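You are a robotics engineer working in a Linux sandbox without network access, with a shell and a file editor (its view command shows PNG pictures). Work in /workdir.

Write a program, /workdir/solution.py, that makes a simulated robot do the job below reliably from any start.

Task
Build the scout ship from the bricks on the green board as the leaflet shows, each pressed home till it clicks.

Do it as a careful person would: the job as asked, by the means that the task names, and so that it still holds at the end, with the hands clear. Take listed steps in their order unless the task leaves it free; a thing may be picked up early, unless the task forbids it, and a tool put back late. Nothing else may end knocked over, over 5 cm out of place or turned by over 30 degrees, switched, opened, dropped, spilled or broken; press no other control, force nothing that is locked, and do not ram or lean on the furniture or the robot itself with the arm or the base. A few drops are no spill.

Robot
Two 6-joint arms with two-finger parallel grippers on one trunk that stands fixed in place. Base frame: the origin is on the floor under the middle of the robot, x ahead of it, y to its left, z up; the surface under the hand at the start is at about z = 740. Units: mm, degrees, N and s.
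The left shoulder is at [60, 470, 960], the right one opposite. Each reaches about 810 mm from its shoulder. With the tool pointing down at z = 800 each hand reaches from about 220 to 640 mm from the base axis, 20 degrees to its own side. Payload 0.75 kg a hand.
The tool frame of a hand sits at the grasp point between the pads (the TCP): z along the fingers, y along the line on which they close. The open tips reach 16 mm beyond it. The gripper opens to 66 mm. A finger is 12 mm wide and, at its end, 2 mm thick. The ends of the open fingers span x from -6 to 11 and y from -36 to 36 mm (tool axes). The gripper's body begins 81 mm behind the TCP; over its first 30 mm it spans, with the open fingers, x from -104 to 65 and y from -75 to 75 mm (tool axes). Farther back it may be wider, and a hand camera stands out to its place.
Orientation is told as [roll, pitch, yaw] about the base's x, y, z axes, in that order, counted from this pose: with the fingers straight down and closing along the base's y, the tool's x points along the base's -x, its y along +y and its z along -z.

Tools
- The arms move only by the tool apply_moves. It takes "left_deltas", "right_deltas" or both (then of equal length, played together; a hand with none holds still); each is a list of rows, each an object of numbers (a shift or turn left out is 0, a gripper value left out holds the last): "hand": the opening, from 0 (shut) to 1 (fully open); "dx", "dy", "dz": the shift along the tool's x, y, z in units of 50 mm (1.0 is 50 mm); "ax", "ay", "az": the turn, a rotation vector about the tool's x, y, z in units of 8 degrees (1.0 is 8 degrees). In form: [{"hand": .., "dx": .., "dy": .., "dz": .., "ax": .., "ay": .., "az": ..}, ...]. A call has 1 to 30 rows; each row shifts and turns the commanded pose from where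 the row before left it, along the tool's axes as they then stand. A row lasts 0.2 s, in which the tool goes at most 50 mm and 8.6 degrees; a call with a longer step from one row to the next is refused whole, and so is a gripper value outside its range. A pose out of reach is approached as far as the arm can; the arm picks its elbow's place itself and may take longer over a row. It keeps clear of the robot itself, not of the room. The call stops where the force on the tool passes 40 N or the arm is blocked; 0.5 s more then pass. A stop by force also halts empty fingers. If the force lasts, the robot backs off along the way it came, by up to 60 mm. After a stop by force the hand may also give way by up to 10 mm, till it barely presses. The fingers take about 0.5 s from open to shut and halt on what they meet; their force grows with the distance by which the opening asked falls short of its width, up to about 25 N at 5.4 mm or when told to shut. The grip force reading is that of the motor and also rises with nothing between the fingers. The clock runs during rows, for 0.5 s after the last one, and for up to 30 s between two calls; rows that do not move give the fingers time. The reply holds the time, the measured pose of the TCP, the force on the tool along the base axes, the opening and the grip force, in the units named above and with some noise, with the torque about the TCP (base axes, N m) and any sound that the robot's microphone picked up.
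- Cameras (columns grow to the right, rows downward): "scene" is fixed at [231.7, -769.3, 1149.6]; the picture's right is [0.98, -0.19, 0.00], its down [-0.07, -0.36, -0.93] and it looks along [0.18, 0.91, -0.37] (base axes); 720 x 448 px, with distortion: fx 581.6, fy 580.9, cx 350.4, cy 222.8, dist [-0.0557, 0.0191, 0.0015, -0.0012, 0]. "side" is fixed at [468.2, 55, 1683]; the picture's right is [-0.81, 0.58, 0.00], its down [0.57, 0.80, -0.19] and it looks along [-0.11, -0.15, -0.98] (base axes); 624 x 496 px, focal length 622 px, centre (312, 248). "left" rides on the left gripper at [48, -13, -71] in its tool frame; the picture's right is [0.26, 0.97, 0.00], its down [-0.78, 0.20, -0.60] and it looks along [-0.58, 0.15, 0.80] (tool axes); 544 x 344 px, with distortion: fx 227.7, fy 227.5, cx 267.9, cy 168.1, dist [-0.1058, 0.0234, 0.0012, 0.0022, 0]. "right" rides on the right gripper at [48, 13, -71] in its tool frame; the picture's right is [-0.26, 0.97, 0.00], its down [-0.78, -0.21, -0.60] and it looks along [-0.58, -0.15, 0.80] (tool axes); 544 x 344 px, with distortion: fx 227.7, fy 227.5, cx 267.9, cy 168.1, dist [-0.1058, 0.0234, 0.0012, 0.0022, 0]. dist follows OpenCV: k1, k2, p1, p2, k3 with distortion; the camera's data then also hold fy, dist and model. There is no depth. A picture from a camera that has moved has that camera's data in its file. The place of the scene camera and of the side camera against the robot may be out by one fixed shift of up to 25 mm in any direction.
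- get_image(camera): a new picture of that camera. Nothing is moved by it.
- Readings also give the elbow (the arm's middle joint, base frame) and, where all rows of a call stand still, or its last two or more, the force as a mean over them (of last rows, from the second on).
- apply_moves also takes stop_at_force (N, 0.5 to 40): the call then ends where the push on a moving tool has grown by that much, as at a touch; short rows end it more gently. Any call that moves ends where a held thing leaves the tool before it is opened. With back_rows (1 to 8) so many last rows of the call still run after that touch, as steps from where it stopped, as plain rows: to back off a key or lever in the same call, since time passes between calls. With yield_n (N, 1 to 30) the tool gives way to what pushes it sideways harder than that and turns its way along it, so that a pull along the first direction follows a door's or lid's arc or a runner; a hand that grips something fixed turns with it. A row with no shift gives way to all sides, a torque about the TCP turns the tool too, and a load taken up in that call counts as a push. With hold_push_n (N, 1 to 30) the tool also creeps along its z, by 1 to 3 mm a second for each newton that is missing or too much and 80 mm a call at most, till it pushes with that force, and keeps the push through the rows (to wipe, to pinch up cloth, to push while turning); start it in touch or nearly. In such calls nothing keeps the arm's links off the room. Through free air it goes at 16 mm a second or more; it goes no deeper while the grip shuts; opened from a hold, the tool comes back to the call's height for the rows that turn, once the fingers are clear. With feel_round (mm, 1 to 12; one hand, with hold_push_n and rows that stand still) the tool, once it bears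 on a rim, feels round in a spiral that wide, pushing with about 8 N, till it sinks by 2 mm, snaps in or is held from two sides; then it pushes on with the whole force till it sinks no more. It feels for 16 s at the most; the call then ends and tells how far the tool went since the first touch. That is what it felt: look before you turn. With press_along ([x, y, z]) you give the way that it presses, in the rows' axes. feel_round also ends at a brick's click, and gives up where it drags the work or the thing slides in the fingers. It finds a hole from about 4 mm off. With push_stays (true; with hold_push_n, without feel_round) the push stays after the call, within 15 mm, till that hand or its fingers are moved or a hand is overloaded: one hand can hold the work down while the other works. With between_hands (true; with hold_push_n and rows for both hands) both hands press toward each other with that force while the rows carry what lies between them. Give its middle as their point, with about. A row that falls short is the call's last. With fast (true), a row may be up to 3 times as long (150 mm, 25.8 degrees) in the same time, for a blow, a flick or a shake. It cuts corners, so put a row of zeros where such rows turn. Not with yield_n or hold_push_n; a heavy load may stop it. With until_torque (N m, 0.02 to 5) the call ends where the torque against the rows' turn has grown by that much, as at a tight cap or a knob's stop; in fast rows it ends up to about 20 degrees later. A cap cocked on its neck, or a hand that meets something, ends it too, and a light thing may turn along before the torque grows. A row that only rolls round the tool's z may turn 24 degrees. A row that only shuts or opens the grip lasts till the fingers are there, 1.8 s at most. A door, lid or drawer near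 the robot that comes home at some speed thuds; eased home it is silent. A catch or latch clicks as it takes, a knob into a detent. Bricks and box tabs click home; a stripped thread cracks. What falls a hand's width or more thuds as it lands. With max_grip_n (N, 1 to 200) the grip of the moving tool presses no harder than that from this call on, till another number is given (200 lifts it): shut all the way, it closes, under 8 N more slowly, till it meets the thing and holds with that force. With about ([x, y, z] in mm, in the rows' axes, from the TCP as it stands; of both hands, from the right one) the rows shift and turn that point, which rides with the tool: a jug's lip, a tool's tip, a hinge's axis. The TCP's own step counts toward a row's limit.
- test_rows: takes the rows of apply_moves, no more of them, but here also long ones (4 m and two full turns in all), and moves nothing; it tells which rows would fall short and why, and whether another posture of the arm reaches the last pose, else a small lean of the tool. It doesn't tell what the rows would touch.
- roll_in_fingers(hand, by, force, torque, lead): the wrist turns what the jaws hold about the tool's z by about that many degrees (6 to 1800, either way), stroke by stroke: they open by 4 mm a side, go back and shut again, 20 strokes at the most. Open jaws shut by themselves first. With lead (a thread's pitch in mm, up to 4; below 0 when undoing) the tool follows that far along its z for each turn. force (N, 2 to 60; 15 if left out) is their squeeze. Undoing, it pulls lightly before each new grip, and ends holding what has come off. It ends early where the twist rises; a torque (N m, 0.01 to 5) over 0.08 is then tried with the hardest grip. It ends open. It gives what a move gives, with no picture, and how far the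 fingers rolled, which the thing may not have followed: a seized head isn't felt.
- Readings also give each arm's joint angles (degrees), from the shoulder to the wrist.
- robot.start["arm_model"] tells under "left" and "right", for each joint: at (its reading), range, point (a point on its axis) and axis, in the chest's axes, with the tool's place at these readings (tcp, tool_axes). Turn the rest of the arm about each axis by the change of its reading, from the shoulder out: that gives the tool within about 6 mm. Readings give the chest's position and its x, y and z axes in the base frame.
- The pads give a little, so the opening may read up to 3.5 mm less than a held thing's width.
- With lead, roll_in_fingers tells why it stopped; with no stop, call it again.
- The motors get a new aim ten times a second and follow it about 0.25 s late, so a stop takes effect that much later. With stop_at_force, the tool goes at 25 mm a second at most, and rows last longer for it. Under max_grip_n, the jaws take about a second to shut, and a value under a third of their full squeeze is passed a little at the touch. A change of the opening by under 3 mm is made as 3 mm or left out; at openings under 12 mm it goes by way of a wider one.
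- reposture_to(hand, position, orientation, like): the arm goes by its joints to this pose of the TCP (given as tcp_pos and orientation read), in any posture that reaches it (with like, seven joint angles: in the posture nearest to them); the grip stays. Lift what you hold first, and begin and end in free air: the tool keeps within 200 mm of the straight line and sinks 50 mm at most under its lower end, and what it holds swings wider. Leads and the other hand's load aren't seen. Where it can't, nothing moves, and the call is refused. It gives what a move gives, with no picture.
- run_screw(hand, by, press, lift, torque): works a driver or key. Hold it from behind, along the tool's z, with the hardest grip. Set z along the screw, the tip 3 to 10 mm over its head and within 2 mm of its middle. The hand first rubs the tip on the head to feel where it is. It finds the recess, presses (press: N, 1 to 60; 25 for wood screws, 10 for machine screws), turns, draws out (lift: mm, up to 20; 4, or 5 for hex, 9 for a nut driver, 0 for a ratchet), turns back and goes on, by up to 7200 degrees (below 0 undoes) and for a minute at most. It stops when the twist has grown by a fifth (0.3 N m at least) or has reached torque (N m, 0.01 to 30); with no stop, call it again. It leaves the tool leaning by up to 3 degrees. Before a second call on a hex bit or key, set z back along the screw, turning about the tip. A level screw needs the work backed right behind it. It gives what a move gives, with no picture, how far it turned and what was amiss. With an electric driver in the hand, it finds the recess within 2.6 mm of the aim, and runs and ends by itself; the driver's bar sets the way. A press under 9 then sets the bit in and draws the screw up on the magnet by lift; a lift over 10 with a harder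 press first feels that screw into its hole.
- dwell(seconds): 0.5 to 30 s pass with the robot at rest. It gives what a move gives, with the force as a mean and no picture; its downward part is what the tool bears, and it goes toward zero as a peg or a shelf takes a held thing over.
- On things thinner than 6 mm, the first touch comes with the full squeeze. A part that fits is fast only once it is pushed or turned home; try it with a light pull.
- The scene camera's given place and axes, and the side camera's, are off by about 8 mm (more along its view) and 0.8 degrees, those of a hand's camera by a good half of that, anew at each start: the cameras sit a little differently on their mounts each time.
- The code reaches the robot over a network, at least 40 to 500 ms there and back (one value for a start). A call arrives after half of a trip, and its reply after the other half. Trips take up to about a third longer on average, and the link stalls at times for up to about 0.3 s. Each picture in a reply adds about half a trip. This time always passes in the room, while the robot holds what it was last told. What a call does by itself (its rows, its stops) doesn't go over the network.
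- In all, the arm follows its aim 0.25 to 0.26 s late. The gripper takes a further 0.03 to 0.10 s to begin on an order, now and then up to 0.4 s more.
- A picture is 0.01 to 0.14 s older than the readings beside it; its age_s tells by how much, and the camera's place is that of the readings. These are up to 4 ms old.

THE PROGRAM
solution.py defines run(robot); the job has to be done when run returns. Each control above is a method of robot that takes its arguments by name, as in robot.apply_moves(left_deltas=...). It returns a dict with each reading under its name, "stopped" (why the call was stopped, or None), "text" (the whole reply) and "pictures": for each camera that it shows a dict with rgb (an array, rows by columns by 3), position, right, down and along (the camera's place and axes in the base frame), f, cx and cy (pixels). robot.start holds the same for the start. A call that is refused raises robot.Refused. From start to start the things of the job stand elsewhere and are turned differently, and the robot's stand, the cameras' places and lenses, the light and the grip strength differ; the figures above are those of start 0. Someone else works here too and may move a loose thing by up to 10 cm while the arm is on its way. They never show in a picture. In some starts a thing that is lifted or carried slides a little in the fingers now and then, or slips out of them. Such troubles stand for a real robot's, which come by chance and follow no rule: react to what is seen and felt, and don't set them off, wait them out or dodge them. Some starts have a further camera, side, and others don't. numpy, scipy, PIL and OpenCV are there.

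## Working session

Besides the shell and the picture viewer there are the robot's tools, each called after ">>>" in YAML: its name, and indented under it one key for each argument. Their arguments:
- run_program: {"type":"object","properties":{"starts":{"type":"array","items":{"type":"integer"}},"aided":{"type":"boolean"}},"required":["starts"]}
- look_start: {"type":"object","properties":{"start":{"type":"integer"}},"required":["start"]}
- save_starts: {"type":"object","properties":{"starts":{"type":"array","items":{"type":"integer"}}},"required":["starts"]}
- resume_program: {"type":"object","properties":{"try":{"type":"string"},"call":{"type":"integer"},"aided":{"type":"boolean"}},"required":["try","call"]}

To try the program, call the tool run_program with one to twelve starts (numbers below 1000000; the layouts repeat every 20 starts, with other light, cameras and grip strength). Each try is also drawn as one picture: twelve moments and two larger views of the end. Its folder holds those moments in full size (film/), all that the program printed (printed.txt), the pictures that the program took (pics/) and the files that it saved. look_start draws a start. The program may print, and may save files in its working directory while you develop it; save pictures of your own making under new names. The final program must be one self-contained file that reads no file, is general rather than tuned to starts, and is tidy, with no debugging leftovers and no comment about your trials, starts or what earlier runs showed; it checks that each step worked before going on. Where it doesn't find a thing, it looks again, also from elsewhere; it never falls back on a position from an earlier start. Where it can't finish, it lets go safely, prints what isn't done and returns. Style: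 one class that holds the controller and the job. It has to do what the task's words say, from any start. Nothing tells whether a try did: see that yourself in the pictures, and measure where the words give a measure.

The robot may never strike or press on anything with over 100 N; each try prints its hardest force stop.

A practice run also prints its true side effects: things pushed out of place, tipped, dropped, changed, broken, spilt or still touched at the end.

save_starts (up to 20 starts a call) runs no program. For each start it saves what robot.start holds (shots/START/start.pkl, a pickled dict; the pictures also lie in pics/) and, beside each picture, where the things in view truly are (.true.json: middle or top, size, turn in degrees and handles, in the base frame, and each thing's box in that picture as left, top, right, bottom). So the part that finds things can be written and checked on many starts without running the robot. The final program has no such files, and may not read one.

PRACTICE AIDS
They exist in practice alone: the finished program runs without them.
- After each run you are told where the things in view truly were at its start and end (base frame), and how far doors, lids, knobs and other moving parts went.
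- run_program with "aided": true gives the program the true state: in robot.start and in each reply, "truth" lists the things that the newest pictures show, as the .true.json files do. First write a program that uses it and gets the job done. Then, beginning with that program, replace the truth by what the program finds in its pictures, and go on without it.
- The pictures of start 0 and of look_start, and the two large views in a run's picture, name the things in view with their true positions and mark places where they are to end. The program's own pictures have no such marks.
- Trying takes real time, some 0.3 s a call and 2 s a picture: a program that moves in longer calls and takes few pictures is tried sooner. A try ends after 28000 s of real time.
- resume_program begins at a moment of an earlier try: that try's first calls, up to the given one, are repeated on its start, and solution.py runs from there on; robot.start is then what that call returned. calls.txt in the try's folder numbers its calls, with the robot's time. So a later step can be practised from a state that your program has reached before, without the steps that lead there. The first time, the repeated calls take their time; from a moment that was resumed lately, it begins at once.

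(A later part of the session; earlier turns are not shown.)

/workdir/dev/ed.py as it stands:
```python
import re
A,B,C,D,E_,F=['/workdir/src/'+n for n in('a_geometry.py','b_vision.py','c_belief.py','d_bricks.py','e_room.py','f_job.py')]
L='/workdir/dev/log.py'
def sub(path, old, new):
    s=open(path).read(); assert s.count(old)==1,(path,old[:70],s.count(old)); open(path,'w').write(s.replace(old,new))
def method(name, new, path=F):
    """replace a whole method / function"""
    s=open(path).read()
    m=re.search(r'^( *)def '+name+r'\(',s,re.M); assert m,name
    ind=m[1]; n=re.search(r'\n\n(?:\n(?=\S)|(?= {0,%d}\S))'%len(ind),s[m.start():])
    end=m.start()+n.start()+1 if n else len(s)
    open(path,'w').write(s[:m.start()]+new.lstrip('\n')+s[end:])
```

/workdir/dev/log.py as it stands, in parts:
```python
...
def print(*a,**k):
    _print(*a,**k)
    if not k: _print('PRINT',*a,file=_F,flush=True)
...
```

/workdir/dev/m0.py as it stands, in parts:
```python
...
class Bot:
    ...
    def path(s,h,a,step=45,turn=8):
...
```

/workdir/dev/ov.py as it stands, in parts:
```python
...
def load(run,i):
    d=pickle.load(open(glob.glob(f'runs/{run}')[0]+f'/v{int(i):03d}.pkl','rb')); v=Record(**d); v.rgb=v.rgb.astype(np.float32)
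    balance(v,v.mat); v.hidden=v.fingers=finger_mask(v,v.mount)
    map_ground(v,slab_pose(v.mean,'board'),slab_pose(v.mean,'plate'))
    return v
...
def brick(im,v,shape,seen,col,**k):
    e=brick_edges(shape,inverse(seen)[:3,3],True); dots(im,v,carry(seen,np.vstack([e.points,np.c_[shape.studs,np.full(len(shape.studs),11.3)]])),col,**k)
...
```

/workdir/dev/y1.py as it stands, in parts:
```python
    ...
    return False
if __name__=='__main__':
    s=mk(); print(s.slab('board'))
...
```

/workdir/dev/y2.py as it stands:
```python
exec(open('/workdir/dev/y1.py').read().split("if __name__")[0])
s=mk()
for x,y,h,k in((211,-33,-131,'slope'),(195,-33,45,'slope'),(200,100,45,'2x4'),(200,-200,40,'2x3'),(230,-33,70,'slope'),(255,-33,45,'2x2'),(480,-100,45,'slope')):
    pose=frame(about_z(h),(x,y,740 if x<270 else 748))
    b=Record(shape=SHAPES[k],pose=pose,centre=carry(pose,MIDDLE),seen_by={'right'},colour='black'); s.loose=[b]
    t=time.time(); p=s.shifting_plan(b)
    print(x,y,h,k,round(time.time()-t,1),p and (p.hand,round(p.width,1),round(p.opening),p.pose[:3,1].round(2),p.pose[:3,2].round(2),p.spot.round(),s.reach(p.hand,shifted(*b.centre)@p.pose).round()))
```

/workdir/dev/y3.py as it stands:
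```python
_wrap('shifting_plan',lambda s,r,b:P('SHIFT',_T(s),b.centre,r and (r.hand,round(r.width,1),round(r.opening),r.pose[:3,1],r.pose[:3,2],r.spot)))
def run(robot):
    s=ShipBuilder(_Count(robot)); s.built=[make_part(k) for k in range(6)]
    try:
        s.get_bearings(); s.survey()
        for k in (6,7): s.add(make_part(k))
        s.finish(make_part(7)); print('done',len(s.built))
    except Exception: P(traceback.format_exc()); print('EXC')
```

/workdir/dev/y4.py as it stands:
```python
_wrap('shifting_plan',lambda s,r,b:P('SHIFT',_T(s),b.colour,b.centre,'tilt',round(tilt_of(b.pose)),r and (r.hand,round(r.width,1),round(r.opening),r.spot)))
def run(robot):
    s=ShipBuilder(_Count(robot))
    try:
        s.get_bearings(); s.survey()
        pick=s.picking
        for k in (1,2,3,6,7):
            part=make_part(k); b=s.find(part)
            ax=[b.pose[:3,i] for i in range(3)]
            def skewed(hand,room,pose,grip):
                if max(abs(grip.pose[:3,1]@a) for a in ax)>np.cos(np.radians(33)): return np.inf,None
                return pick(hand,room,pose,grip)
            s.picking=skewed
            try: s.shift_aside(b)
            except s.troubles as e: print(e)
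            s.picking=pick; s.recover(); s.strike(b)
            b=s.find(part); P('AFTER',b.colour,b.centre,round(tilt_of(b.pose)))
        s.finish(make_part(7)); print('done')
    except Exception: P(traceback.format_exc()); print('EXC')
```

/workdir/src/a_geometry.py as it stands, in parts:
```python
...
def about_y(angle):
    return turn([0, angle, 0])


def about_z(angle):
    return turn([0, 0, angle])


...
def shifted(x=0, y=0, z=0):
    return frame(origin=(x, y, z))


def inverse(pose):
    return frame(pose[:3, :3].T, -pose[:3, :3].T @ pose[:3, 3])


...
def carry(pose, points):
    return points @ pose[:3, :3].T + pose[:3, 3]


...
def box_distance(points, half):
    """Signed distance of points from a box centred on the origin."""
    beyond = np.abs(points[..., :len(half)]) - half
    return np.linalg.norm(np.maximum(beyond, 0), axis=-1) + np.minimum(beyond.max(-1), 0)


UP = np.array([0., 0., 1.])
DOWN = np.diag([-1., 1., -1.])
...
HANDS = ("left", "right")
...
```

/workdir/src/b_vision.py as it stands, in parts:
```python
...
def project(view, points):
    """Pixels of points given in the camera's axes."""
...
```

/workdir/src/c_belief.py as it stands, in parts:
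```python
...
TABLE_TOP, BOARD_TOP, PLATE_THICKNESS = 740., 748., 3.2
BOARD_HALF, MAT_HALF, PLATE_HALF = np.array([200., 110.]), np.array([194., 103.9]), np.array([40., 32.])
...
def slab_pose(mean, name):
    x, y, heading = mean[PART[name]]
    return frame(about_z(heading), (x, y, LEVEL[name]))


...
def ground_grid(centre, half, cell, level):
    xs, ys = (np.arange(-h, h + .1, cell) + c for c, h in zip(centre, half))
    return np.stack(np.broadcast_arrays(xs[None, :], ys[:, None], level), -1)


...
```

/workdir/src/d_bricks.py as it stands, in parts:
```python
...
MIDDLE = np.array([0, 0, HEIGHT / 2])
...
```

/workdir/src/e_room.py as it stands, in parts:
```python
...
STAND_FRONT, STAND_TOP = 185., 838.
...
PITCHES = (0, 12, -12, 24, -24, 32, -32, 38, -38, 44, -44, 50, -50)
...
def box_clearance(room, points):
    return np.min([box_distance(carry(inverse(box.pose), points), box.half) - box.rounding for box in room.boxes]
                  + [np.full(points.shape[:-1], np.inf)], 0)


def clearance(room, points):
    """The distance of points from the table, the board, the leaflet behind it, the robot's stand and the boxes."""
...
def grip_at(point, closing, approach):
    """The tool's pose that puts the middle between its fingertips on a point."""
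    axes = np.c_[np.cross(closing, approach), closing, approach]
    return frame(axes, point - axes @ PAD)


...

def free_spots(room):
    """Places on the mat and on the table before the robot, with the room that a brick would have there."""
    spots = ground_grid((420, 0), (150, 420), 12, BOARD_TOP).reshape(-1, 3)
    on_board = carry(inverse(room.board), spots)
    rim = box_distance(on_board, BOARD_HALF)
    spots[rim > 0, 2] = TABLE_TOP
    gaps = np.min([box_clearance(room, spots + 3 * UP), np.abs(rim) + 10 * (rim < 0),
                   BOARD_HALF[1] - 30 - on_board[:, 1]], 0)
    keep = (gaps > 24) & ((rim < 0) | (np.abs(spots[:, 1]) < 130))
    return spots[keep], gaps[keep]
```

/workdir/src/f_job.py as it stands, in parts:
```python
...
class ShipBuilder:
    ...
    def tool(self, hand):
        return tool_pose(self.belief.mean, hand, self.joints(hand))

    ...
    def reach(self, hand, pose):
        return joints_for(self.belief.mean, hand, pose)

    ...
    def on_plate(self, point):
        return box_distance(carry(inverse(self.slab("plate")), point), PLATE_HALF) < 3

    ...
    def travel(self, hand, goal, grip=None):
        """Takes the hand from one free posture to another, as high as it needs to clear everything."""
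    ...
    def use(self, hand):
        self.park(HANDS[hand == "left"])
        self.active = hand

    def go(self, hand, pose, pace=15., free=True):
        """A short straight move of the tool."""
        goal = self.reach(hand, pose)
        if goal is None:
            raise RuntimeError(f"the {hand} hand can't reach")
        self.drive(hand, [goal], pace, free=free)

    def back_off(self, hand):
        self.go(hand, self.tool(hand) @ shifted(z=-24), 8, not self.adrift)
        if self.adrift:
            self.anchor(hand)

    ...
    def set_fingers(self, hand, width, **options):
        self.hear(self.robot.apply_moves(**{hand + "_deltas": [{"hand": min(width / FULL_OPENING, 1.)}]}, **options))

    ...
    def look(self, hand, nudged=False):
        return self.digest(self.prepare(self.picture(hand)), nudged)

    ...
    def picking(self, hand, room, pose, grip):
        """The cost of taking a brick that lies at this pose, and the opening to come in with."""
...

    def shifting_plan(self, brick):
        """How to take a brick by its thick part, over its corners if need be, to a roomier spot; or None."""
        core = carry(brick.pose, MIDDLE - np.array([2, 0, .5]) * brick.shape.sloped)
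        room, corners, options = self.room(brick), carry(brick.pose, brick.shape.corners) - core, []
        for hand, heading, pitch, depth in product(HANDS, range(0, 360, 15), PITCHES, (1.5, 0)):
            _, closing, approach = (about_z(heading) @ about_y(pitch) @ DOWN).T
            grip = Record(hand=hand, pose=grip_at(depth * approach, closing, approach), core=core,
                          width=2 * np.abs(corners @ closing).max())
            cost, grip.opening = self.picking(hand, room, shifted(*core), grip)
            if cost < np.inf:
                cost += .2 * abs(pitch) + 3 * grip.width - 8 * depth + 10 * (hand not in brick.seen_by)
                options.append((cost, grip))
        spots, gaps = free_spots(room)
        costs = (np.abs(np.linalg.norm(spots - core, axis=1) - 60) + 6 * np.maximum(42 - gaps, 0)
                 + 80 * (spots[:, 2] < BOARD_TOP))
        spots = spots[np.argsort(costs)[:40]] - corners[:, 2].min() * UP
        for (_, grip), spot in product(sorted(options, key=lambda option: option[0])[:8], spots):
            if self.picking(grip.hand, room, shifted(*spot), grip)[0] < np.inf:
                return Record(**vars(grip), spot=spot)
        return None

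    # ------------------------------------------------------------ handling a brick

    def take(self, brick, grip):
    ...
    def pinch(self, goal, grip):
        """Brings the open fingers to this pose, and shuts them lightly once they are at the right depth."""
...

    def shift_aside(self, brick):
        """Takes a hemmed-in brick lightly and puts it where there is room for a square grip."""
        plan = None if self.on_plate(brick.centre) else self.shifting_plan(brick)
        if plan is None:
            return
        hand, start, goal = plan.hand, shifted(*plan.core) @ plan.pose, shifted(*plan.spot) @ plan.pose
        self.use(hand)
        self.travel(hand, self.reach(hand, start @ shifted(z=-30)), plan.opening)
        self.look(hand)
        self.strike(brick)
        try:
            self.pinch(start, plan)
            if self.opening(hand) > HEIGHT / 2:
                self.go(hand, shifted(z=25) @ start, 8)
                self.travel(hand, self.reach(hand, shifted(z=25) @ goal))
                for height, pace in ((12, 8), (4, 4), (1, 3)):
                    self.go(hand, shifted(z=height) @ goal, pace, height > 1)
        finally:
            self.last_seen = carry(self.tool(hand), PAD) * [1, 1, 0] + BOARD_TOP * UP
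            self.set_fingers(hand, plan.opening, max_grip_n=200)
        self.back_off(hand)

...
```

```bash
cd /workdir; python3 - <<'E'
import sys; sys.path.insert(0,'dev')
from ed import *
s=open(E_).read(); i=s.index('def free_spots(room):')
open(E_,'w').write(s[:i]+'''def elbow_room(room, spots):
    """The room that the fingers would have round a brick at these spots."""
    on_board = carry(inverse(room.board), spots)
    rim = box_distance(on_board, BOARD_HALF)
    return np.min([box_clearance(room, spots + 3 * UP), np.abs(rim) + 10 * (rim < 0),
                   BOARD_HALF[1] - 30 - on_board[:, 1], spots[:, 0] - STAND_FRONT - 30], 0)


def free_spots(room):
    """Places on the mat and on the table before the robot, with the room that a brick would have there."""
    spots = ground_grid((420, 0), (150, 420), 12, BOARD_TOP).reshape(-1, 3)
    off_board = box_distance(carry(inverse(room.board), spots), BOARD_HALF) > 0
    spots[off_board, 2] = TABLE_TOP
    gaps = elbow_room(room, spots)
    keep = (gaps > 24) & (~off_board | (np.abs(spots[:, 1]) < 130))
    return spots[keep], gaps[keep]

''')
method('shifting_plan','''
    def shifting_plan(self, brick):
        """How to pinch a brick at its thick part, over its corners if need be, and slide it to more room; or None."""
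        core = carry(brick.pose, MIDDLE - np.array([2, 0, .5]) * brick.shape.sloped)
        room, corners, options = self.room(brick), carry(brick.pose, brick.shape.corners) - core, []
        for hand, heading, pitch, depth in product(HANDS, range(0, 360, 15), PITCHES, (1.5, 0)):
            _, closing, approach = (about_z(heading) @ about_y(pitch) @ DOWN).T
            grip = Record(hand=hand, pose=grip_at(core + depth * approach, closing, approach),
                          width=2 * np.abs(corners @ closing).max())
            cost, grip.opening = self.picking(hand, room, np.eye(4), grip)
            if cost < np.inf:
                cost += .2 * abs(pitch) + 3 * grip.width - 8 * depth + 10 * (hand not in brick.seen_by)
                options.append((cost, grip))
        grips = [grip for _, grip in sorted(options, key=lambda option: option[0])[:8]]
        ways = np.array([length * about_z(heading)[:, 0] for length in (10, 20, 32) for heading in range(0, 360, 30)])
        sides = core + np.maximum(corners, [-np.inf, -np.inf, corners[:, 2].min() + 3])
        for way, grip in product(ways[np.argsort(-elbow_room(room, core + ways))], grips):
            stops = np.outer((.4, .7, 1), way)
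            if clearance(room, sides + stops[:, None]).min() > 1 and all(
                    self.picking(grip.hand, room, shifted(*stop), grip)[0] < np.inf for stop in stops):
                return Record(**vars(grip), way=way)
        return None
''')
method('shift_aside','''
    def shift_aside(self, brick):
        """Slides a hemmed-in brick to where there is more room for a square grip."""
        plan = None if self.on_plate(brick.centre) else self.shifting_plan(brick)
        if plan is None:
            return
        hand, self.last_seen = plan.hand, brick.centre + plan.way
        self.use(hand)
        self.travel(hand, self.reach(hand, plan.pose @ shifted(z=-30)), plan.opening)
        self.look(hand)
        try:
            self.pinch(plan.pose, plan)
            self.go(hand, shifted(*plan.way) @ self.tool(hand), 3, False)
        finally:
            self.set_fingers(hand, plan.opening, max_grip_n=200)
        self.back_off(hand)
''')
E
tail -c 300 src/e_room.py | cat -A | tail -4; head -c 100 src/f_job.py; tail -c 100 bak/src_060/e_room.py | cat -A | tail -3
sed -i 's/p.spot.round(),s.reach(p.hand,shifted(\*b.centre)@p.pose).round()/p.way.round(),s.reach(p.hand,p.pose).round()/' dev/y2.py; python3 dev/y2.py | sed 's/np.float64//g' | cut -c1-170; sed -i 's/r.spot)/r.way)/' dev/y4.py dev/y3.py; sed -i 's/for k in (1,2,3,6,7)/for k in (0,1,2,5,6,7)/' dev/y4.py; sh dev/mk.sh dev/y4.py
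```

```text
    gaps = elbow_room(room, spots)$
    keep = (gaps > 24) & (~off_board | (np.abs(spots[:, 1]) < 130))$
    return spots[keep], gaps[keep]$
$
# ---------------------------------------------------------------- the job

# The leaflet's steps: c keep = (gaps > 24) & ((rim < 0) | (np.abs(spots[:, 1]) < 130))$
    return spots[keep], gaps[keep]$
$
211 -33 -131 slope 2.0 ('right', (25.3), 39, array([-0., -1.,  0.]), array([-0.41,  0.  , -0.91]), array([32.,  0.,  0.]), array([  62.,   47.,   81.,   23.,   66., -130.
195 -33 45 slope 2.0 ('right', (25.2), 39, array([0., 1., 0.]), array([-0.41,  0.  , -0.91]), array([32.,  0.,  0.]), array([63., 46., 83., 24., 65., 50.]))
200 100 45 2x4 1.9 ('left', (29.6), 44, array([-0.26,  0.97,  0.  ]), array([-0.51, -0.14, -0.85]), array([32.,  0.,  0.]), array([-53.,  39., 102., -36.,  58., -44.]))
200 -200 40 2x3 1.3 ('right', (27.4), 41, array([0., 1., 0.]), array([-0.41,  0.  , -0.91]), array([32.,  0.,  0.]), array([ 49.,  29., 119.,  24.,  50.,  31.]))
230 -33 70 slope 1.9 ('right', (24.0), 38, array([-0., -1.,  0.]), array([-0.21,  0.  , -0.98]), array([16., 28.,  0.]), array([  64.,   43.,   85.,   13.,   58., -123.])
255 -33 45 2x2 1.9 ('right', (21.6), 36, array([-0.26, -0.97,  0.  ]), array([-0.2 ,  0.05, -0.98]), array([-10.,   0.,   0.]), array([  61.,   43.,   84.,   14.,   56., 
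480 -100 45 slope 0.9 ('right', (15.8), 30, array([-0.71,  0.71,  0.  ]), array([ 0.15,  0.15, -0.98]), array([-32.,   0.,   0.]), array([41., 48., 74.,  1., 47., -5.]))
built
```

>>> run_program:
  starts: [204,207,208,212]

```text
start 204: the program ran to its end; ended at 334 s after 169 calls; force stops 0; side effects: none; picture: runs/064_start204/film.png
truly, at the start (base frame, mm): grey base plate middle [332.0, -123.0, 750.0], turned -88.0 degrees; white two-by-four brick middle [257.0, -106.0, 748.0], turned 83.0 degrees; yellow two-by-two brick middle [346.0, 133.0, 746.0], turned 146.0 degrees; orange two-by-two sloped brick middle [363.0, -38.0, 754.0], turned -56.0 degrees; blue two-by-two sloped brick middle [296.0, 100.0, 746.0], turned 74.0 degrees; blue two-by-two sloped brick middle [428.0, -196.0, 754.0], turned 31.0 degrees; white two-by-three brick middle [261.0, -153.0, 749.0], turned 109.0 degrees; black two-by-two sloped brick middle [279.0, -50.0, 754.0], turned -36.0 degrees; red two-by-two sloped brick middle [324.0, -55.0, 754.0], turned 3.0 degrees; purple two-by-two brick middle [306.0, 27.0, 754.0], turned -86.0 degrees; building board middle [381.0, -123.0, 744.0], turned -90.0 degrees; scout ship leaflet middle [634.0, -158.0, 873.0], turned -83.0 degrees
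truly, at the end (base frame, mm): grey base plate middle [332.0, -123.0, 750.0], turned -88.0 degrees; white two-by-four brick middle [257.0, -106.0, 748.0], turned 83.0 degrees; yellow two-by-two brick middle [365.0, 159.0, 746.0], turned 146.0 degrees; orange two-by-two sloped brick middle [371.0, -34.0, 754.0], turned -89.0 degrees; blue two-by-two sloped brick middle [296.0, 100.0, 746.0], turned 74.0 degrees; blue two-by-two sloped brick middle [428.0, -196.0, 754.0], turned 31.0 degrees; white two-by-three brick middle [256.0, -156.0, 746.0], turned 75.0 degrees; black two-by-two sloped brick middle [293.0, -29.0, 754.0], turned -76.0 degrees; red two-by-two sloped brick middle [338.0, -29.0, 754.0], turned 11.0 degrees; building board middle [381.0, -123.0, 744.0], turned -90.0 degrees; scout ship leaflet middle [634.0, -158.0, 873.0], turned -83.0 degrees; purple two-by-two brick middle [306.0, 27.0, 754.0], turned -86.0 degrees
the right hand was stopped on its way
the right hand was stopped on its way
done

start 207: the program ran to its end; ended at 291 s after 179 calls; force stops 0; side effects: none; picture: runs/064_start207/film.png
truly, at the start (base frame, mm): grey base plate middle [331.0, -110.0, 750.0], turned -89.0 degrees; white two-by-four brick middle [384.0, -221.0, 754.0], turned 171.0 degrees; yellow two-by-two brick middle [366.0, 133.0, 746.0], turned 92.0 degrees; orange two-by-two sloped brick middle [397.0, -123.0, 754.0], turned -13.0 degrees; blue two-by-two sloped brick middle [428.0, 165.0, 746.0], turned -166.0 degrees; blue two-by-two sloped brick middle [372.0, -38.0, 754.0], turned -158.0 degrees; white two-by-three brick middle [269.0, -3.0, 752.0], turned 66.0 degrees; black two-by-two sloped brick middle [267.0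, -65.0, 751.0], turned -127.0 degrees; red two-by-two sloped brick middle [440.0, -173.0, 754.0], turned 22.0 degrees; building board middle [380.0, -110.0, 744.0], turned -90.0 degrees; scout ship leaflet middle [636.0, -217.0, 873.0], turned -82.0 degrees; purple two-by-two brick middle [306.0, 41.0, 754.0], turned -86.0 degrees
truly, at the end (base frame, mm): grey base plate middle [331.0, -110.0, 750.0], turned -89.0 degrees; white two-by-four brick middle [353.0, -230.0, 754.0], turned 134.0 degrees; yellow two-by-two brick middle [351.0, 160.0, 746.0], turned 92.0 degrees; orange two-by-two sloped brick middle [401.0, -117.0, 754.0], turned -42.0 degrees; blue two-by-two sloped brick middle [428.0, 165.0, 746.0], turned -166.0 degrees; blue two-by-two sloped brick middle [372.0, -38.0, 754.0], turned -158.0 degrees; white two-by-three brick middle [257.0, -2.0, 746.0], turned 83.0 degrees; black two-by-two sloped brick middle [267.0, -64.0, 751.0], turned -127.0 degrees; red two-by-two sloped brick middle [413.0, -188.0, 754.0], turned 17.0 degrees; building board middle [380.0, -110.0, 744.0], turned -90.0 degrees; scout ship leaflet middle [636.0, -217.0, 873.0], turned -82.0 degrees; purple two-by-two brick middle [306.0, 41.0, 754.0], turned -86.0 degrees
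the right hand was stopped on its way
done

start 208: the program ran to its end; ended at 316 s after 203 calls; force stops 0; side effects: none; picture: runs/064_start208/film.png
truly, at the start (base frame, mm): grey base plate middle [331.0, -110.0, 750.0], turned -89.0 degrees; white two-by-four brick middle [393.0, -227.0, 754.0], turned -95.0 degrees; yellow two-by-two brick middle [406.0, 96.0, 750.0], turned 138.0 degrees; orange two-by-two sloped brick middle [441.0, -50.0, 754.0], turned 55.0 degrees; blue two-by-two sloped brick middle [302.0, 161.0, 746.0], turned 72.0 degrees; blue two-by-two sloped brick middle [383.0, -46.0, 754.0], turned -32.0 degrees; white two-by-three brick middle [411.0, -6.0, 754.0], turned -84.0 degrees; black two-by-two sloped brick middle [258.0, -59.0, 748.0], turned 97.0 degrees; red two-by-two sloped brick middle [413.0, -188.0, 754.0], turned 179.0 degrees; purple two-by-two brick middle [306.0, 41.0, 754.0], turned -86.0 degrees; building board middle [380.0, -110.0, 744.0], turned -90.0 degrees; scout ship leaflet middle [638.0, -114.0, 873.0], turned -87.0 degrees
truly, at the end (base frame, mm): grey base plate middle [331.0, -110.0, 750.0], turned -89.0 degrees; white two-by-four brick middle [382.0, -259.0, 754.0], turned -60.0 degrees; yellow two-by-two brick middle [412.0, 126.0, 746.0], turned 127.0 degrees; orange two-by-two sloped brick middle [424.0, -68.0, 754.0], turned 98.0 degrees; blue two-by-two sloped brick middle [302.0, 161.0, 746.0], turned 72.0 degrees; blue two-by-two sloped brick middle [383.0, -46.0, 754.0], turned -32.0 degrees; white two-by-three brick middle [401.0, -2.0, 754.0], turned -119.0 degrees; black two-by-two sloped brick middle [258.0, -59.0, 748.0], turned 97.0 degrees; red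 two-by-two sloped brick middle [406.0, -186.0, 754.0], turned 179.0 degrees; building board middle [380.0, -110.0, 744.0], turned -90.0 degrees; purple two-by-two brick middle [306.0, 41.0, 754.0], turned -86.0 degrees
the right hand was stopped on its way
done

start 212: the program ran to its end; ended at 590 s after 341 calls; force stops 0; side effects: none; picture: runs/064_start212/film.png
truly, at the start (base frame, mm): grey base plate middle [393.0, 37.0, 750.0], turned -89.0 degrees; white two-by-four brick middle [454.0, -58.0, 754.0], turned -78.0 degrees; yellow two-by-two brick middle [363.0, 239.0, 751.0], turned -153.0 degrees; orange two-by-two sloped brick middle [411.0, 117.0, 754.0], turned 162.0 degrees; blue two-by-two sloped brick middle [444.0, 280.0, 746.0], turned -84.0 degrees; blue two-by-two sloped brick middle [377.0, 102.0, 754.0], turned -76.0 degrees; white two-by-three brick middle [310.0, 12.0, 746.0], turned 68.0 degrees; black two-by-two sloped brick middle [448.0, 149.0, 754.0], turned -171.0 degrees; red two-by-two sloped brick middle [457.0, 3.0, 754.0], turned 74.0 degrees; purple two-by-two brick middle [368.0, 187.0, 754.0], turned -86.0 degrees; building board middle [442.0, 37.0, 744.0], turned -90.0 degrees; scout ship leaflet middle [691.0, 1.0, 873.0], turned -92.0 degrees
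truly, at the end (base frame, mm): 
the left hand was stopped on its way
the left hand was stopped on its way
EXC
```

```bash
cd /workdir; cat src/*.py > solution.py; for d in runs/064_start*; do echo == $d; grep -E "SHIFT|AFTER|fingers|PRINT|heard|Error" $d/o.txt | sed 's/np.float64//g' | cut -c1-130; done
```

```text
== runs/064_start204
SHIFT t=77 white [ 257.98 -106.94  748.03] tilt 90 None
AFTER white [ 257.89 -107.07  747.87] 90
SHIFT t=124 yellow [346.75 132.84 744.93] tilt 0 ('left', (22.0), 36, array([16.  , 27.71,  0.  ]))
    fingers 0 21.2 z 744.12
    fingers 36 36.2 z 746.51
AFTER yellow [364.96 158.13 744.91] 0
SHIFT t=170 orange [362.35 -39.08 753.08] tilt 0 ('right', (24.2), 38, array([27.71, 16.  ,  0.  ]))
    fingers 0 21.0 z 751.72
    fingers 38 38.5 z 749.53
PRINT the right hand was stopped on its way
AFTER orange [371.6  -34.96 752.95] 0
SHIFT t=202 white [ 261.92 -153.21  748.65] tilt 27 ('right', (30.0), 44, array([-17.32, -10.  ,   0.  ]))
    fingers 0 23.5 z 747.97
    fingers 44 44.2 z 750.96
PRINT the right hand was stopped on its way
AFTER white [ 255.51 -155.66  744.99] 0
SHIFT t=247 black [278.26 -50.45 752.82] tilt 0 ('right', (24.6), 39, array([16.  , 27.71,  0.  ]))
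    fingers 0 16.5 z 751.13
    fingers 39 38.8 z 749.79
AFTER black [292.91 -29.74 752.84] 0
SHIFT t=290 red [323.28 -55.8  752.94] tilt 0 ('right', (25.3), 39, array([16.  , 27.71,  0.  ]))
    fingers 0 21.0 z 751.25
    fingers 39 39.5 z 751.87
AFTER red [338.   -30.38 752.97] 0
PRINT done
== runs/064_start207
SHIFT t=67 white [ 388.53 -221.4   752.99] tilt 0 ('right', (31.4), 45, array([-27.71, -16.  ,   0.  ]))
    fingers 0 15.4 z 752.98
    fingers 45 45.5 z 755.35
AFTER white [ 356.41 -230.32  753.12] 0
SHIFT t=128 yellow [368.33 131.98 744.68] tilt 0 ('left', (22.3), 36, array([-16.  ,  27.71,   0.  ]))
    fingers 0 21.6 z 744.02
    fingers 36 36.8 z 745.52
AFTER yellow [353.41 158.98 744.94] 0
SHIFT t=168 orange [ 400.36 -123.47  752.89] tilt 0 ('right', (25.1), 39, array([16.  , 27.71,  0.  ]))
    fingers 0 20.9 z 751.82
    fingers 39 39.6 z 752.82
PRINT the right hand was stopped on its way
AFTER orange [ 403.94 -117.29  752.98] 0
SHIFT t=194 white [273.07  -3.88 751.57] tilt 37 ('right', (22.0), 36, array([-20.,   0.,   0.]))
    fingers 0 17.7 z 751.85
    fingers 36 35.6 z 752.39
AFTER white [259.51  -2.32 744.93] 0
SHIFT t=232 black [270.33 -65.13 750.35] tilt 33 None
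AFTER black [270.6  -64.78 750.17] 35
SHIFT t=255 red [ 443.1  -172.62  752.95] tilt 0 ('right', (24.6), 39, array([-27.71, -16.  ,   0.  ]))
    fingers 0 21.2 z 750.36
    fingers 39 38.2 z 752.35
AFTER red [ 416.02 -188.18  752.91] 0
PRINT done
== runs/064_start208
SHIFT t=60 white [ 399.54 -225.12  753.09] tilt 0 ('right', (31.3), 45, array([-16.  , -27.71,   0.  ]))
    fingers 0 15.5 z 751.36
    fingers 45 45.5 z 754.32
AFTER white [ 386.89 -257.42  753.18] 0
SHIFT t=105 yellow [411.33  96.63 749.47] tilt 24 ('left', (22.4), 36, array([ 0., 32.,  0.]))
    fingers 0 21.2 z 748.73
    fingers 36 36.2 z 753.2
AFTER yellow [416.74 126.74 744.98] 0
SHIFT t=147 orange [445.93 -47.86 753.06] tilt 0 ('right', (24.3), 38, array([-16.  , -27.71,   0.  ]))
    fingers 0 19.8 z 753.61
    fingers 38 38.8 z 753.73
    fingers 0 20.8 z 752.45
    fingers 38 38.8 z 755.08
AFTER orange [429.05 -66.33 753.02] 0
SHIFT t=193 white [417.44  -4.67 753.16] tilt 0 ('right', (26.8), 41, array([-16.  ,  27.71,   0.  ]))
    fingers 0 25.5 z 752.51
    fingers 41 40.8 z 751.76
PRINT the right hand was stopped on its way
AFTER white [405.93  -0.57 753.2 ] 0
SHIFT t=240 black [263.61 -56.3  748.01] tilt 90 None
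AFTER black [263.16 -56.87 748.04] 90
SHIFT t=279 red [ 416.94 -186.65  752.78] tilt 0 ('right', (25.1), 39, array([-10.,   0.,   0.]))
    fingers 0 19.0 z 753.62
    fingers 39 39.0 z 753.74
    fingers 0 21.8 z 751.03
    fingers 39 38.8 z 751.94
AFTER red [ 409.76 -184.53  752.93] 0
PRINT done
== runs/064_start212
SHIFT t=87 white [456.51 -56.89 753.06] tilt 0 ('right', (30.6), 45, array([-16.  , -27.71,   0.  ]))
    fingers 0 15.4 z 750.72
    fingers 45 44.4 z 752.41
AFTER white [438.68 -81.12 753.04] 0
SHIFT t=128 yellow [360.48 239.63 753.94] tilt 65 ('left', (18.8), 33, array([ 0., 32.,  0.]))
    fingers 0 18.8 z 753.19
    fingers 33 33.1 z 755.59
PRINT the left hand was stopped on its way
AFTER yellow [360.29 241.14 749.55] 31
SHIFT t=162 orange [411.87 117.95 753.  ] tilt 0 ('left', (25.1), 39, array([-16.  ,  27.71,   0.  ]))
    fingers 0 19.7 z 752.57
    fingers 39 38.6 z 756.18
PRINT the left hand was stopped on its way
AFTER orange [409.38 121.18 752.92] 0
SHIFT t=188 white [312.44  12.38 744.92] tilt 0 ('left', (27.1), 41, array([-32.,   0.,   0.]))
    fingers 0 0.0 z 745.08
    fingers 41 40.6 z 745.61
    t=205 ['heard: thud']
    b=s.find(part); P('AFTER',b.colour,b.centre,round(tilt_of(b.pose)))
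    raise LookupError(f"no {part.colour} brick of the right kind was found")
LookupError: no white brick of the right kind was found
PRINT EXC
```

```bash
cd /workdir; grep -n -A16 "SHIFT t=188" runs/064_start212/o.txt | cut -c1-150; awk '$3>186 && $3<208' runs/064_start212/m.txt | awk '{print $1,$2,$3,$22,$23,$24,$25}'; python3 - <<'E'
import cv2,numpy as np,glob
calls={int(l.split()[0]):float(l.split()[1]) for l in open('/workdir/runs/064_start212/calls.txt')}
fs=[f for f in sorted(glob.glob('/workdir/runs/064_start212/pics/*.png')) if 183<calls.get(int(f.split('/')[-1][:3]),0)<222][:6]
ims=[]
for f in fs:
    im=cv2.imread(f); n=f.split('/')[-1]; cv2.putText(im,f"{n} t={calls[int(n[:3])]}",(5,20),0,.6,(0,255,255),2); ims.append(im)
while len(ims)<6: ims.append(ims[0]*0)
cv2.imwrite('/workdir/view/m212.png',np.vstack([np.hstack(ims[:3]),np.hstack(ims[3:])]))
E
```

```text
70:SHIFT t=188 white [312.44  12.38 744.92] tilt 0 ('left', np.float64(27.1), 41, array([-32.,   0.,   0.]))
71-  view 37 t=192 l {'b': (80, 80), 'p': (78, 78)} [443.39  38.83 -89.4  394.45  38.12  91.8 ] 11
72-    fingers 0 0.0 z 745.08
73-    fingers 41 40.6 z 745.61
74-    t=205 ['heard: thud']
75-RECOVER t=205
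76-  view 38 t=208 l {'b': (166, 170), 'p': (105, 105)} [443.27  38.77 -89.37 394.52  38.35  91.88] 10
77-  view 39 t=212 l {'b': (87, 87), 'p': (136, 136)} [443.24  38.79 -89.35 394.4   38.26  91.88] 9
78-  view 40 t=213 l {'b': (102, 102), 'p': (130, 130)} [443.32  38.8  -89.34 394.24  38.22  91.84] 9
79-  view 41 t=219 r {'b': (180, 180), 'p': (136, 136)} [443.34  38.85 -89.35 394.3   38.09  91.88] 8
80-  view 42 t=226 l {'b': (136, 136), 'p': (134, 134)} [443.18  39.06 -89.3  393.92  38.5   91.94] 8
81-  view 43 t=227 l {'b': (117, 117), 'p': (37, 37)} [442.76  39.22 -89.26 393.53  38.56  91.97] 8
82-  view 44 t=233 r {'b': (125, 125), 'p': (29, 29)} [442.81  39.33 -89.26 393.66  38.52  91.99] 8
83-  view 45 t=238 l {'b': (130, 132), 'p': (30, 30)} [442.71  39.47 -89.24 393.54  38.64  92.06] 9
84-  view 46 t=239 l {'b': (99, 99), 'p': (29, 29)} [442.6   39.49 -89.23 393.27  38.8   92.05] 9
85-  view 47 t=242 l {'b': (124, 126), 'p': (136, 136)} [442.59  39.51 -89.22 393.25  38.85  92.04] 9
86-  fit white [445.71 149.65 752.  ] None
S l 188.1 2.9 -3.2 -0.9 12
D l 188.1 2.9 -3.2 -0.9 40.0
V l 188.1 2.9 -3.2 -0.9 0
S l 191.6 -1.4 3.7 1.2 6
D l 191.6 -1.4 3.7 1.2 40.0
V l 191.6 -1.4 3.7 1.2 0
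S l 193.2 0.5 0.1 1.1 4
D l 193.2 0.5 0.1 1.1 5
S l 194.0 -1.1 3.1 0.4 1
D l 194.0 -1.1 3.1 0.4 5
S l 194.9 -2.4 2.4 0.6 2
D l 194.9 -2.4 2.4 0.6 4
S l 195.9 -1.3 3.7 1.0 2
D l 195.9 -1.3 3.7 1.0 3
S l 196.7 -0.8 0.6 -0.9 1
F l 199.6 0.1 0.6 -0.4 0
S l 202.4 1.6 -3.3 -1.4 11
C l 202.4 1.6 -3.3 -1.4 3
F l 203.3 1.9 -3.6 -1.3 41.11800327378136
S l 204.7 0.2 -0.5 -1.8 4
D l 204.7 0.2 -0.5 -1.8 8
S l 205.8 0.9 0.0 -2.2 2
A l 206.5 1.0 -2.5 -0.7 0
S l 207.5 0.4 -1.0 -0.9 2
D l 207.5 0.4 -1.0 -0.9 40.0
V l 207.5 0.4 -1.0 -0.9 0
```

View /workdir/view/m212.png

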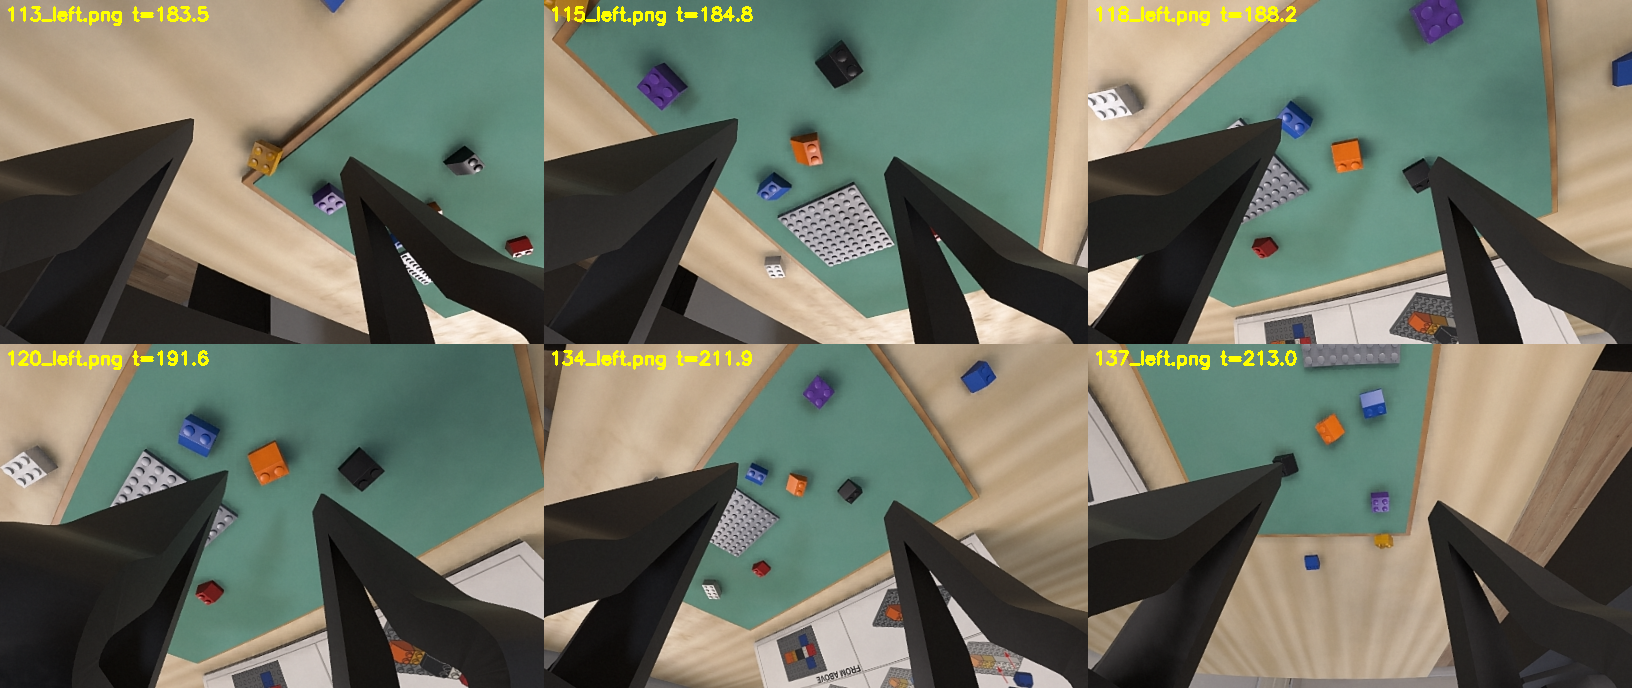

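```bash
cd /workdir; python3 - <<'E'
import cv2,numpy as np,pickle
ims=[]
for n in (35,36,37,38,39,40):
    d=pickle.load(open(f'/workdir/runs/064_start212/v{n:03d}.pkl','rb')); im=np.ascontiguousarray(d['rgb'][...,::-1]); cv2.putText(im,f"v{n} t={d['t']}",(5,20),0,.6,(0,255,255),2); ims.append(im)
cv2.imwrite('/workdir/view/m212.png',np.vstack([np.hstack(ims[:3]),np.hstack(ims[3:])]))
E
```

```text
(no output)
```

View /workdir/view/m212.png

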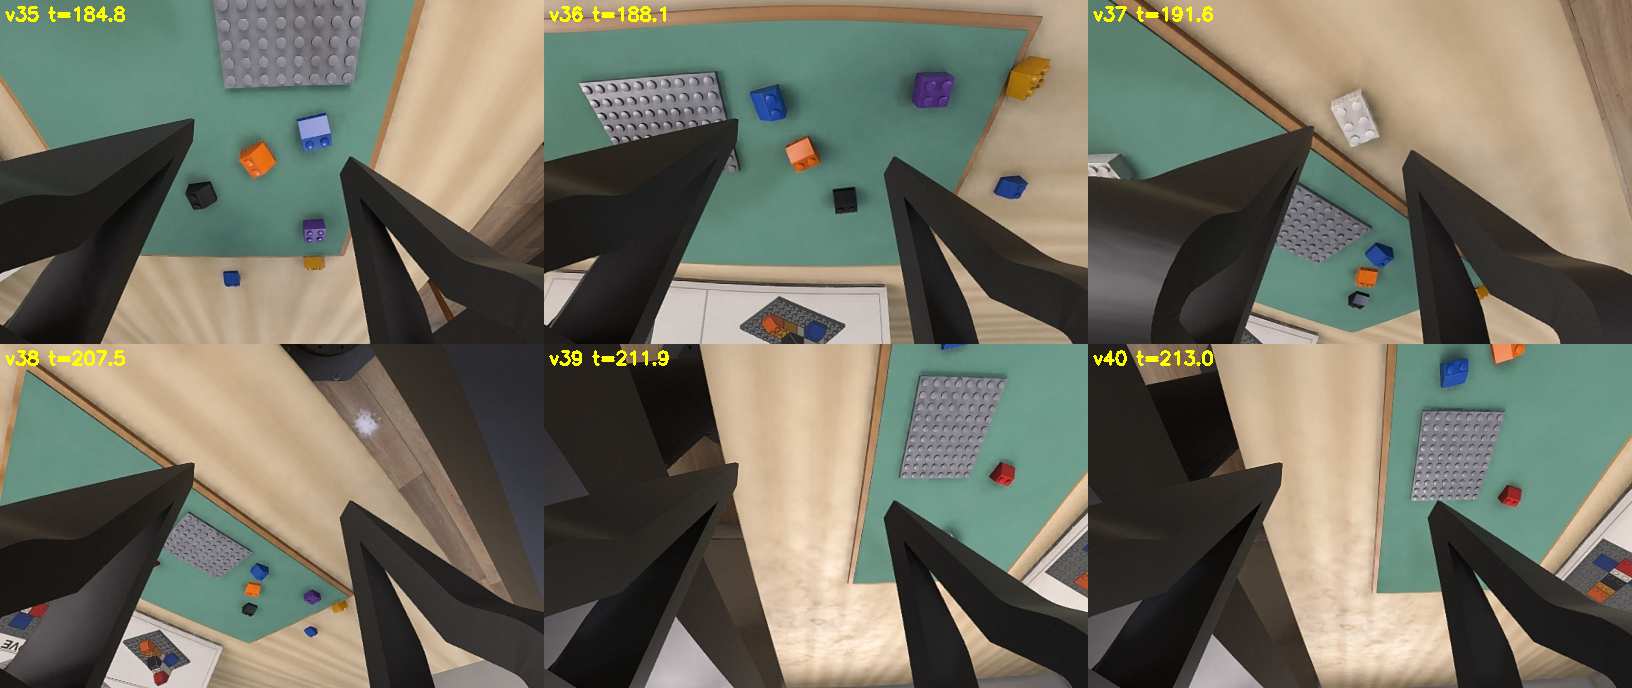

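```bash
cd /workdir; cat > dev/y5.py <<'E'
exec(open('/workdir/dev/y1.py').read().split("if __name__")[0])
import pickle,glob
tiles=[]
for r in sorted(glob.glob('/workdir/runs/059_start*'))+sorted(glob.glob('/workdir/runs/064_start*')):
    acc=np.zeros((330,260,3)); w=np.zeros((330,260))
    fs=sorted(glob.glob(r+'/v*.pkl')); last=pickle.load(open(fs[min(15,len(fs)-1)],'rb')); board=slab_pose(last['mean'],'board')
    X,Y=np.meshgrid(board[0,3]-300+np.arange(260),board[1,3]-330+2*np.arange(330))
    G=np.stack([X,Y,np.full_like(X,740)],-1); st=[]
    for f in fs[4:60:2]:
        d=pickle.load(open(f,'rb')); v=Record(**d); Q=carry(inverse(d['pose']),G)
        ok=(Q[...,2]>30)&(np.hypot(Q[...,0],Q[...,1])<1.5*Q[...,2]); Q[~ok]=[0,0,1]
        uv=project(v,Q).astype(np.float32); im=cv2.remap(d['rgb'],uv[...,0],uv[...,1],cv2.INTER_LINEAR).astype(float)
        ok&=(uv[...,0]>0)&(uv[...,0]<543)&(uv[...,1]>0)&(uv[...,1]<343)&(im.mean(-1)>55)
        acc+=im*ok[...,None]; w+=ok
    t=np.ascontiguousarray((acc/np.maximum(w,1)[...,None])[...,::-1].astype(np.uint8))
    cv2.line(t,(100,0),(100,25),(0,0,255),1); cv2.line(t,(100,305),(100,330),(0,0,255),1)
    cv2.putText(t,f"{r[-3:]} {board[0,3]:.0f},{board[1,3]:.0f}",(2,45),0,.5,(0,255,255),1); tiles.append(t)
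cv2.imwrite('/workdir/view/edge.png',np.vstack([np.hstack(tiles[i:i+6]) for i in (0,6,10)]))
E
python3 dev/y5.py
```

```text
(no output)
```

View /workdir/view/edge.png

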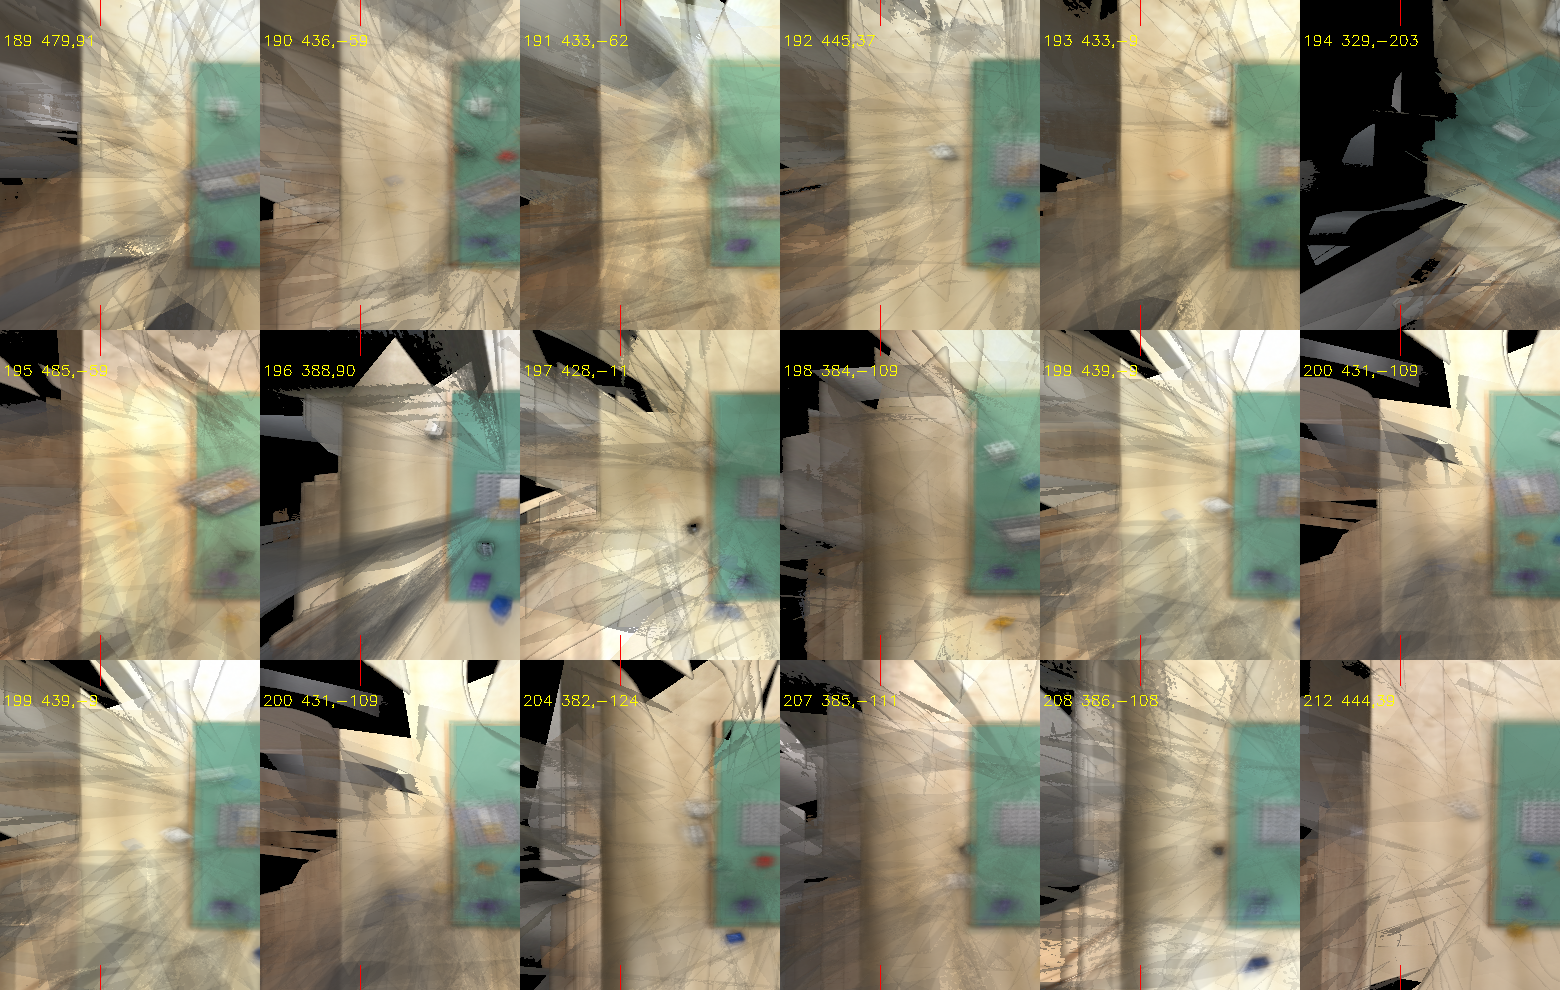

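```bash
cd /workdir; ls shots/14/pics; python3 - <<'E'
import cv2,numpy as np,glob,json
ims=[cv2.imread(f) for f in sorted(glob.glob('/workdir/shots/14/pics/*.png'))]
h=max(i.shape[0] for i in ims)
cv2.imwrite('/workdir/view/s14.png',np.hstack([np.pad(i,((0,h-i.shape[0]),(0,0),(0,0))) for i in ims]))
for s in range(20):
    f=glob.glob(f'/workdir/shots/{s}/pics/*scene*.true.json')
    if f:
        d=json.load(open(f[0])); d=d if isinstance(d,list) else d.get('things',d)
        print(s,[(t.get('centre'),t.get('yaw')) for t in d if 'board' in t['name']],end='; ')
E
```

```text
000_left.json
000_left.png
000_left.true.json
000_right.json
000_right.png
000_right.true.json
000_scene.json
000_scene.png
000_scene.true.json
000_side.json
000_side.png
000_side.true.json
0 [([430.0, -110.0, 744.0], -90.0)]; 1 [([380.0, -110.0, 744.0], -90.0)]; 2 [([480.0, -10.0, 744.0], -90.0)]; 3 [([480.0, -10.0, 744.0], -90.0)]; 4 [([381.0, -123.0, 744.0], -90.0)]; 5 [([430.0, 40.0, 744.0], -90.0)]; 6 [([430.0, -60.0, 744.0], -90.0)]; 7 [([380.0, -110.0, 744.0], -90.0)]; 8 [([380.0, -110.0, 744.0], -90.0)]; 9 [([480.0, 90.0, 744.0], -90.0)]; 10 [([430.0, -60.0, 744.0], -90.0)]; 11 [([430.0, -60.0, 744.0], -90.0)]; 12 [([442.0, 37.0, 744.0], -90.0)]; 13 [([430.0, -10.0, 744.0], -90.0)]; 14 [([332.0, -205.0, 744.0], -135.0)]; 15 [([480.0, -60.0, 744.0], -90.0)]; 16 [([380.0, 90.0, 744.0], -90.0)]; 17 [([430.0, -10.0, 744.0], -90.0)]; 18 [([380.0, -110.0, 744.0], -90.0)]; 19 [([430.0, -10.0, 744.0], -90.0)]; 
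```

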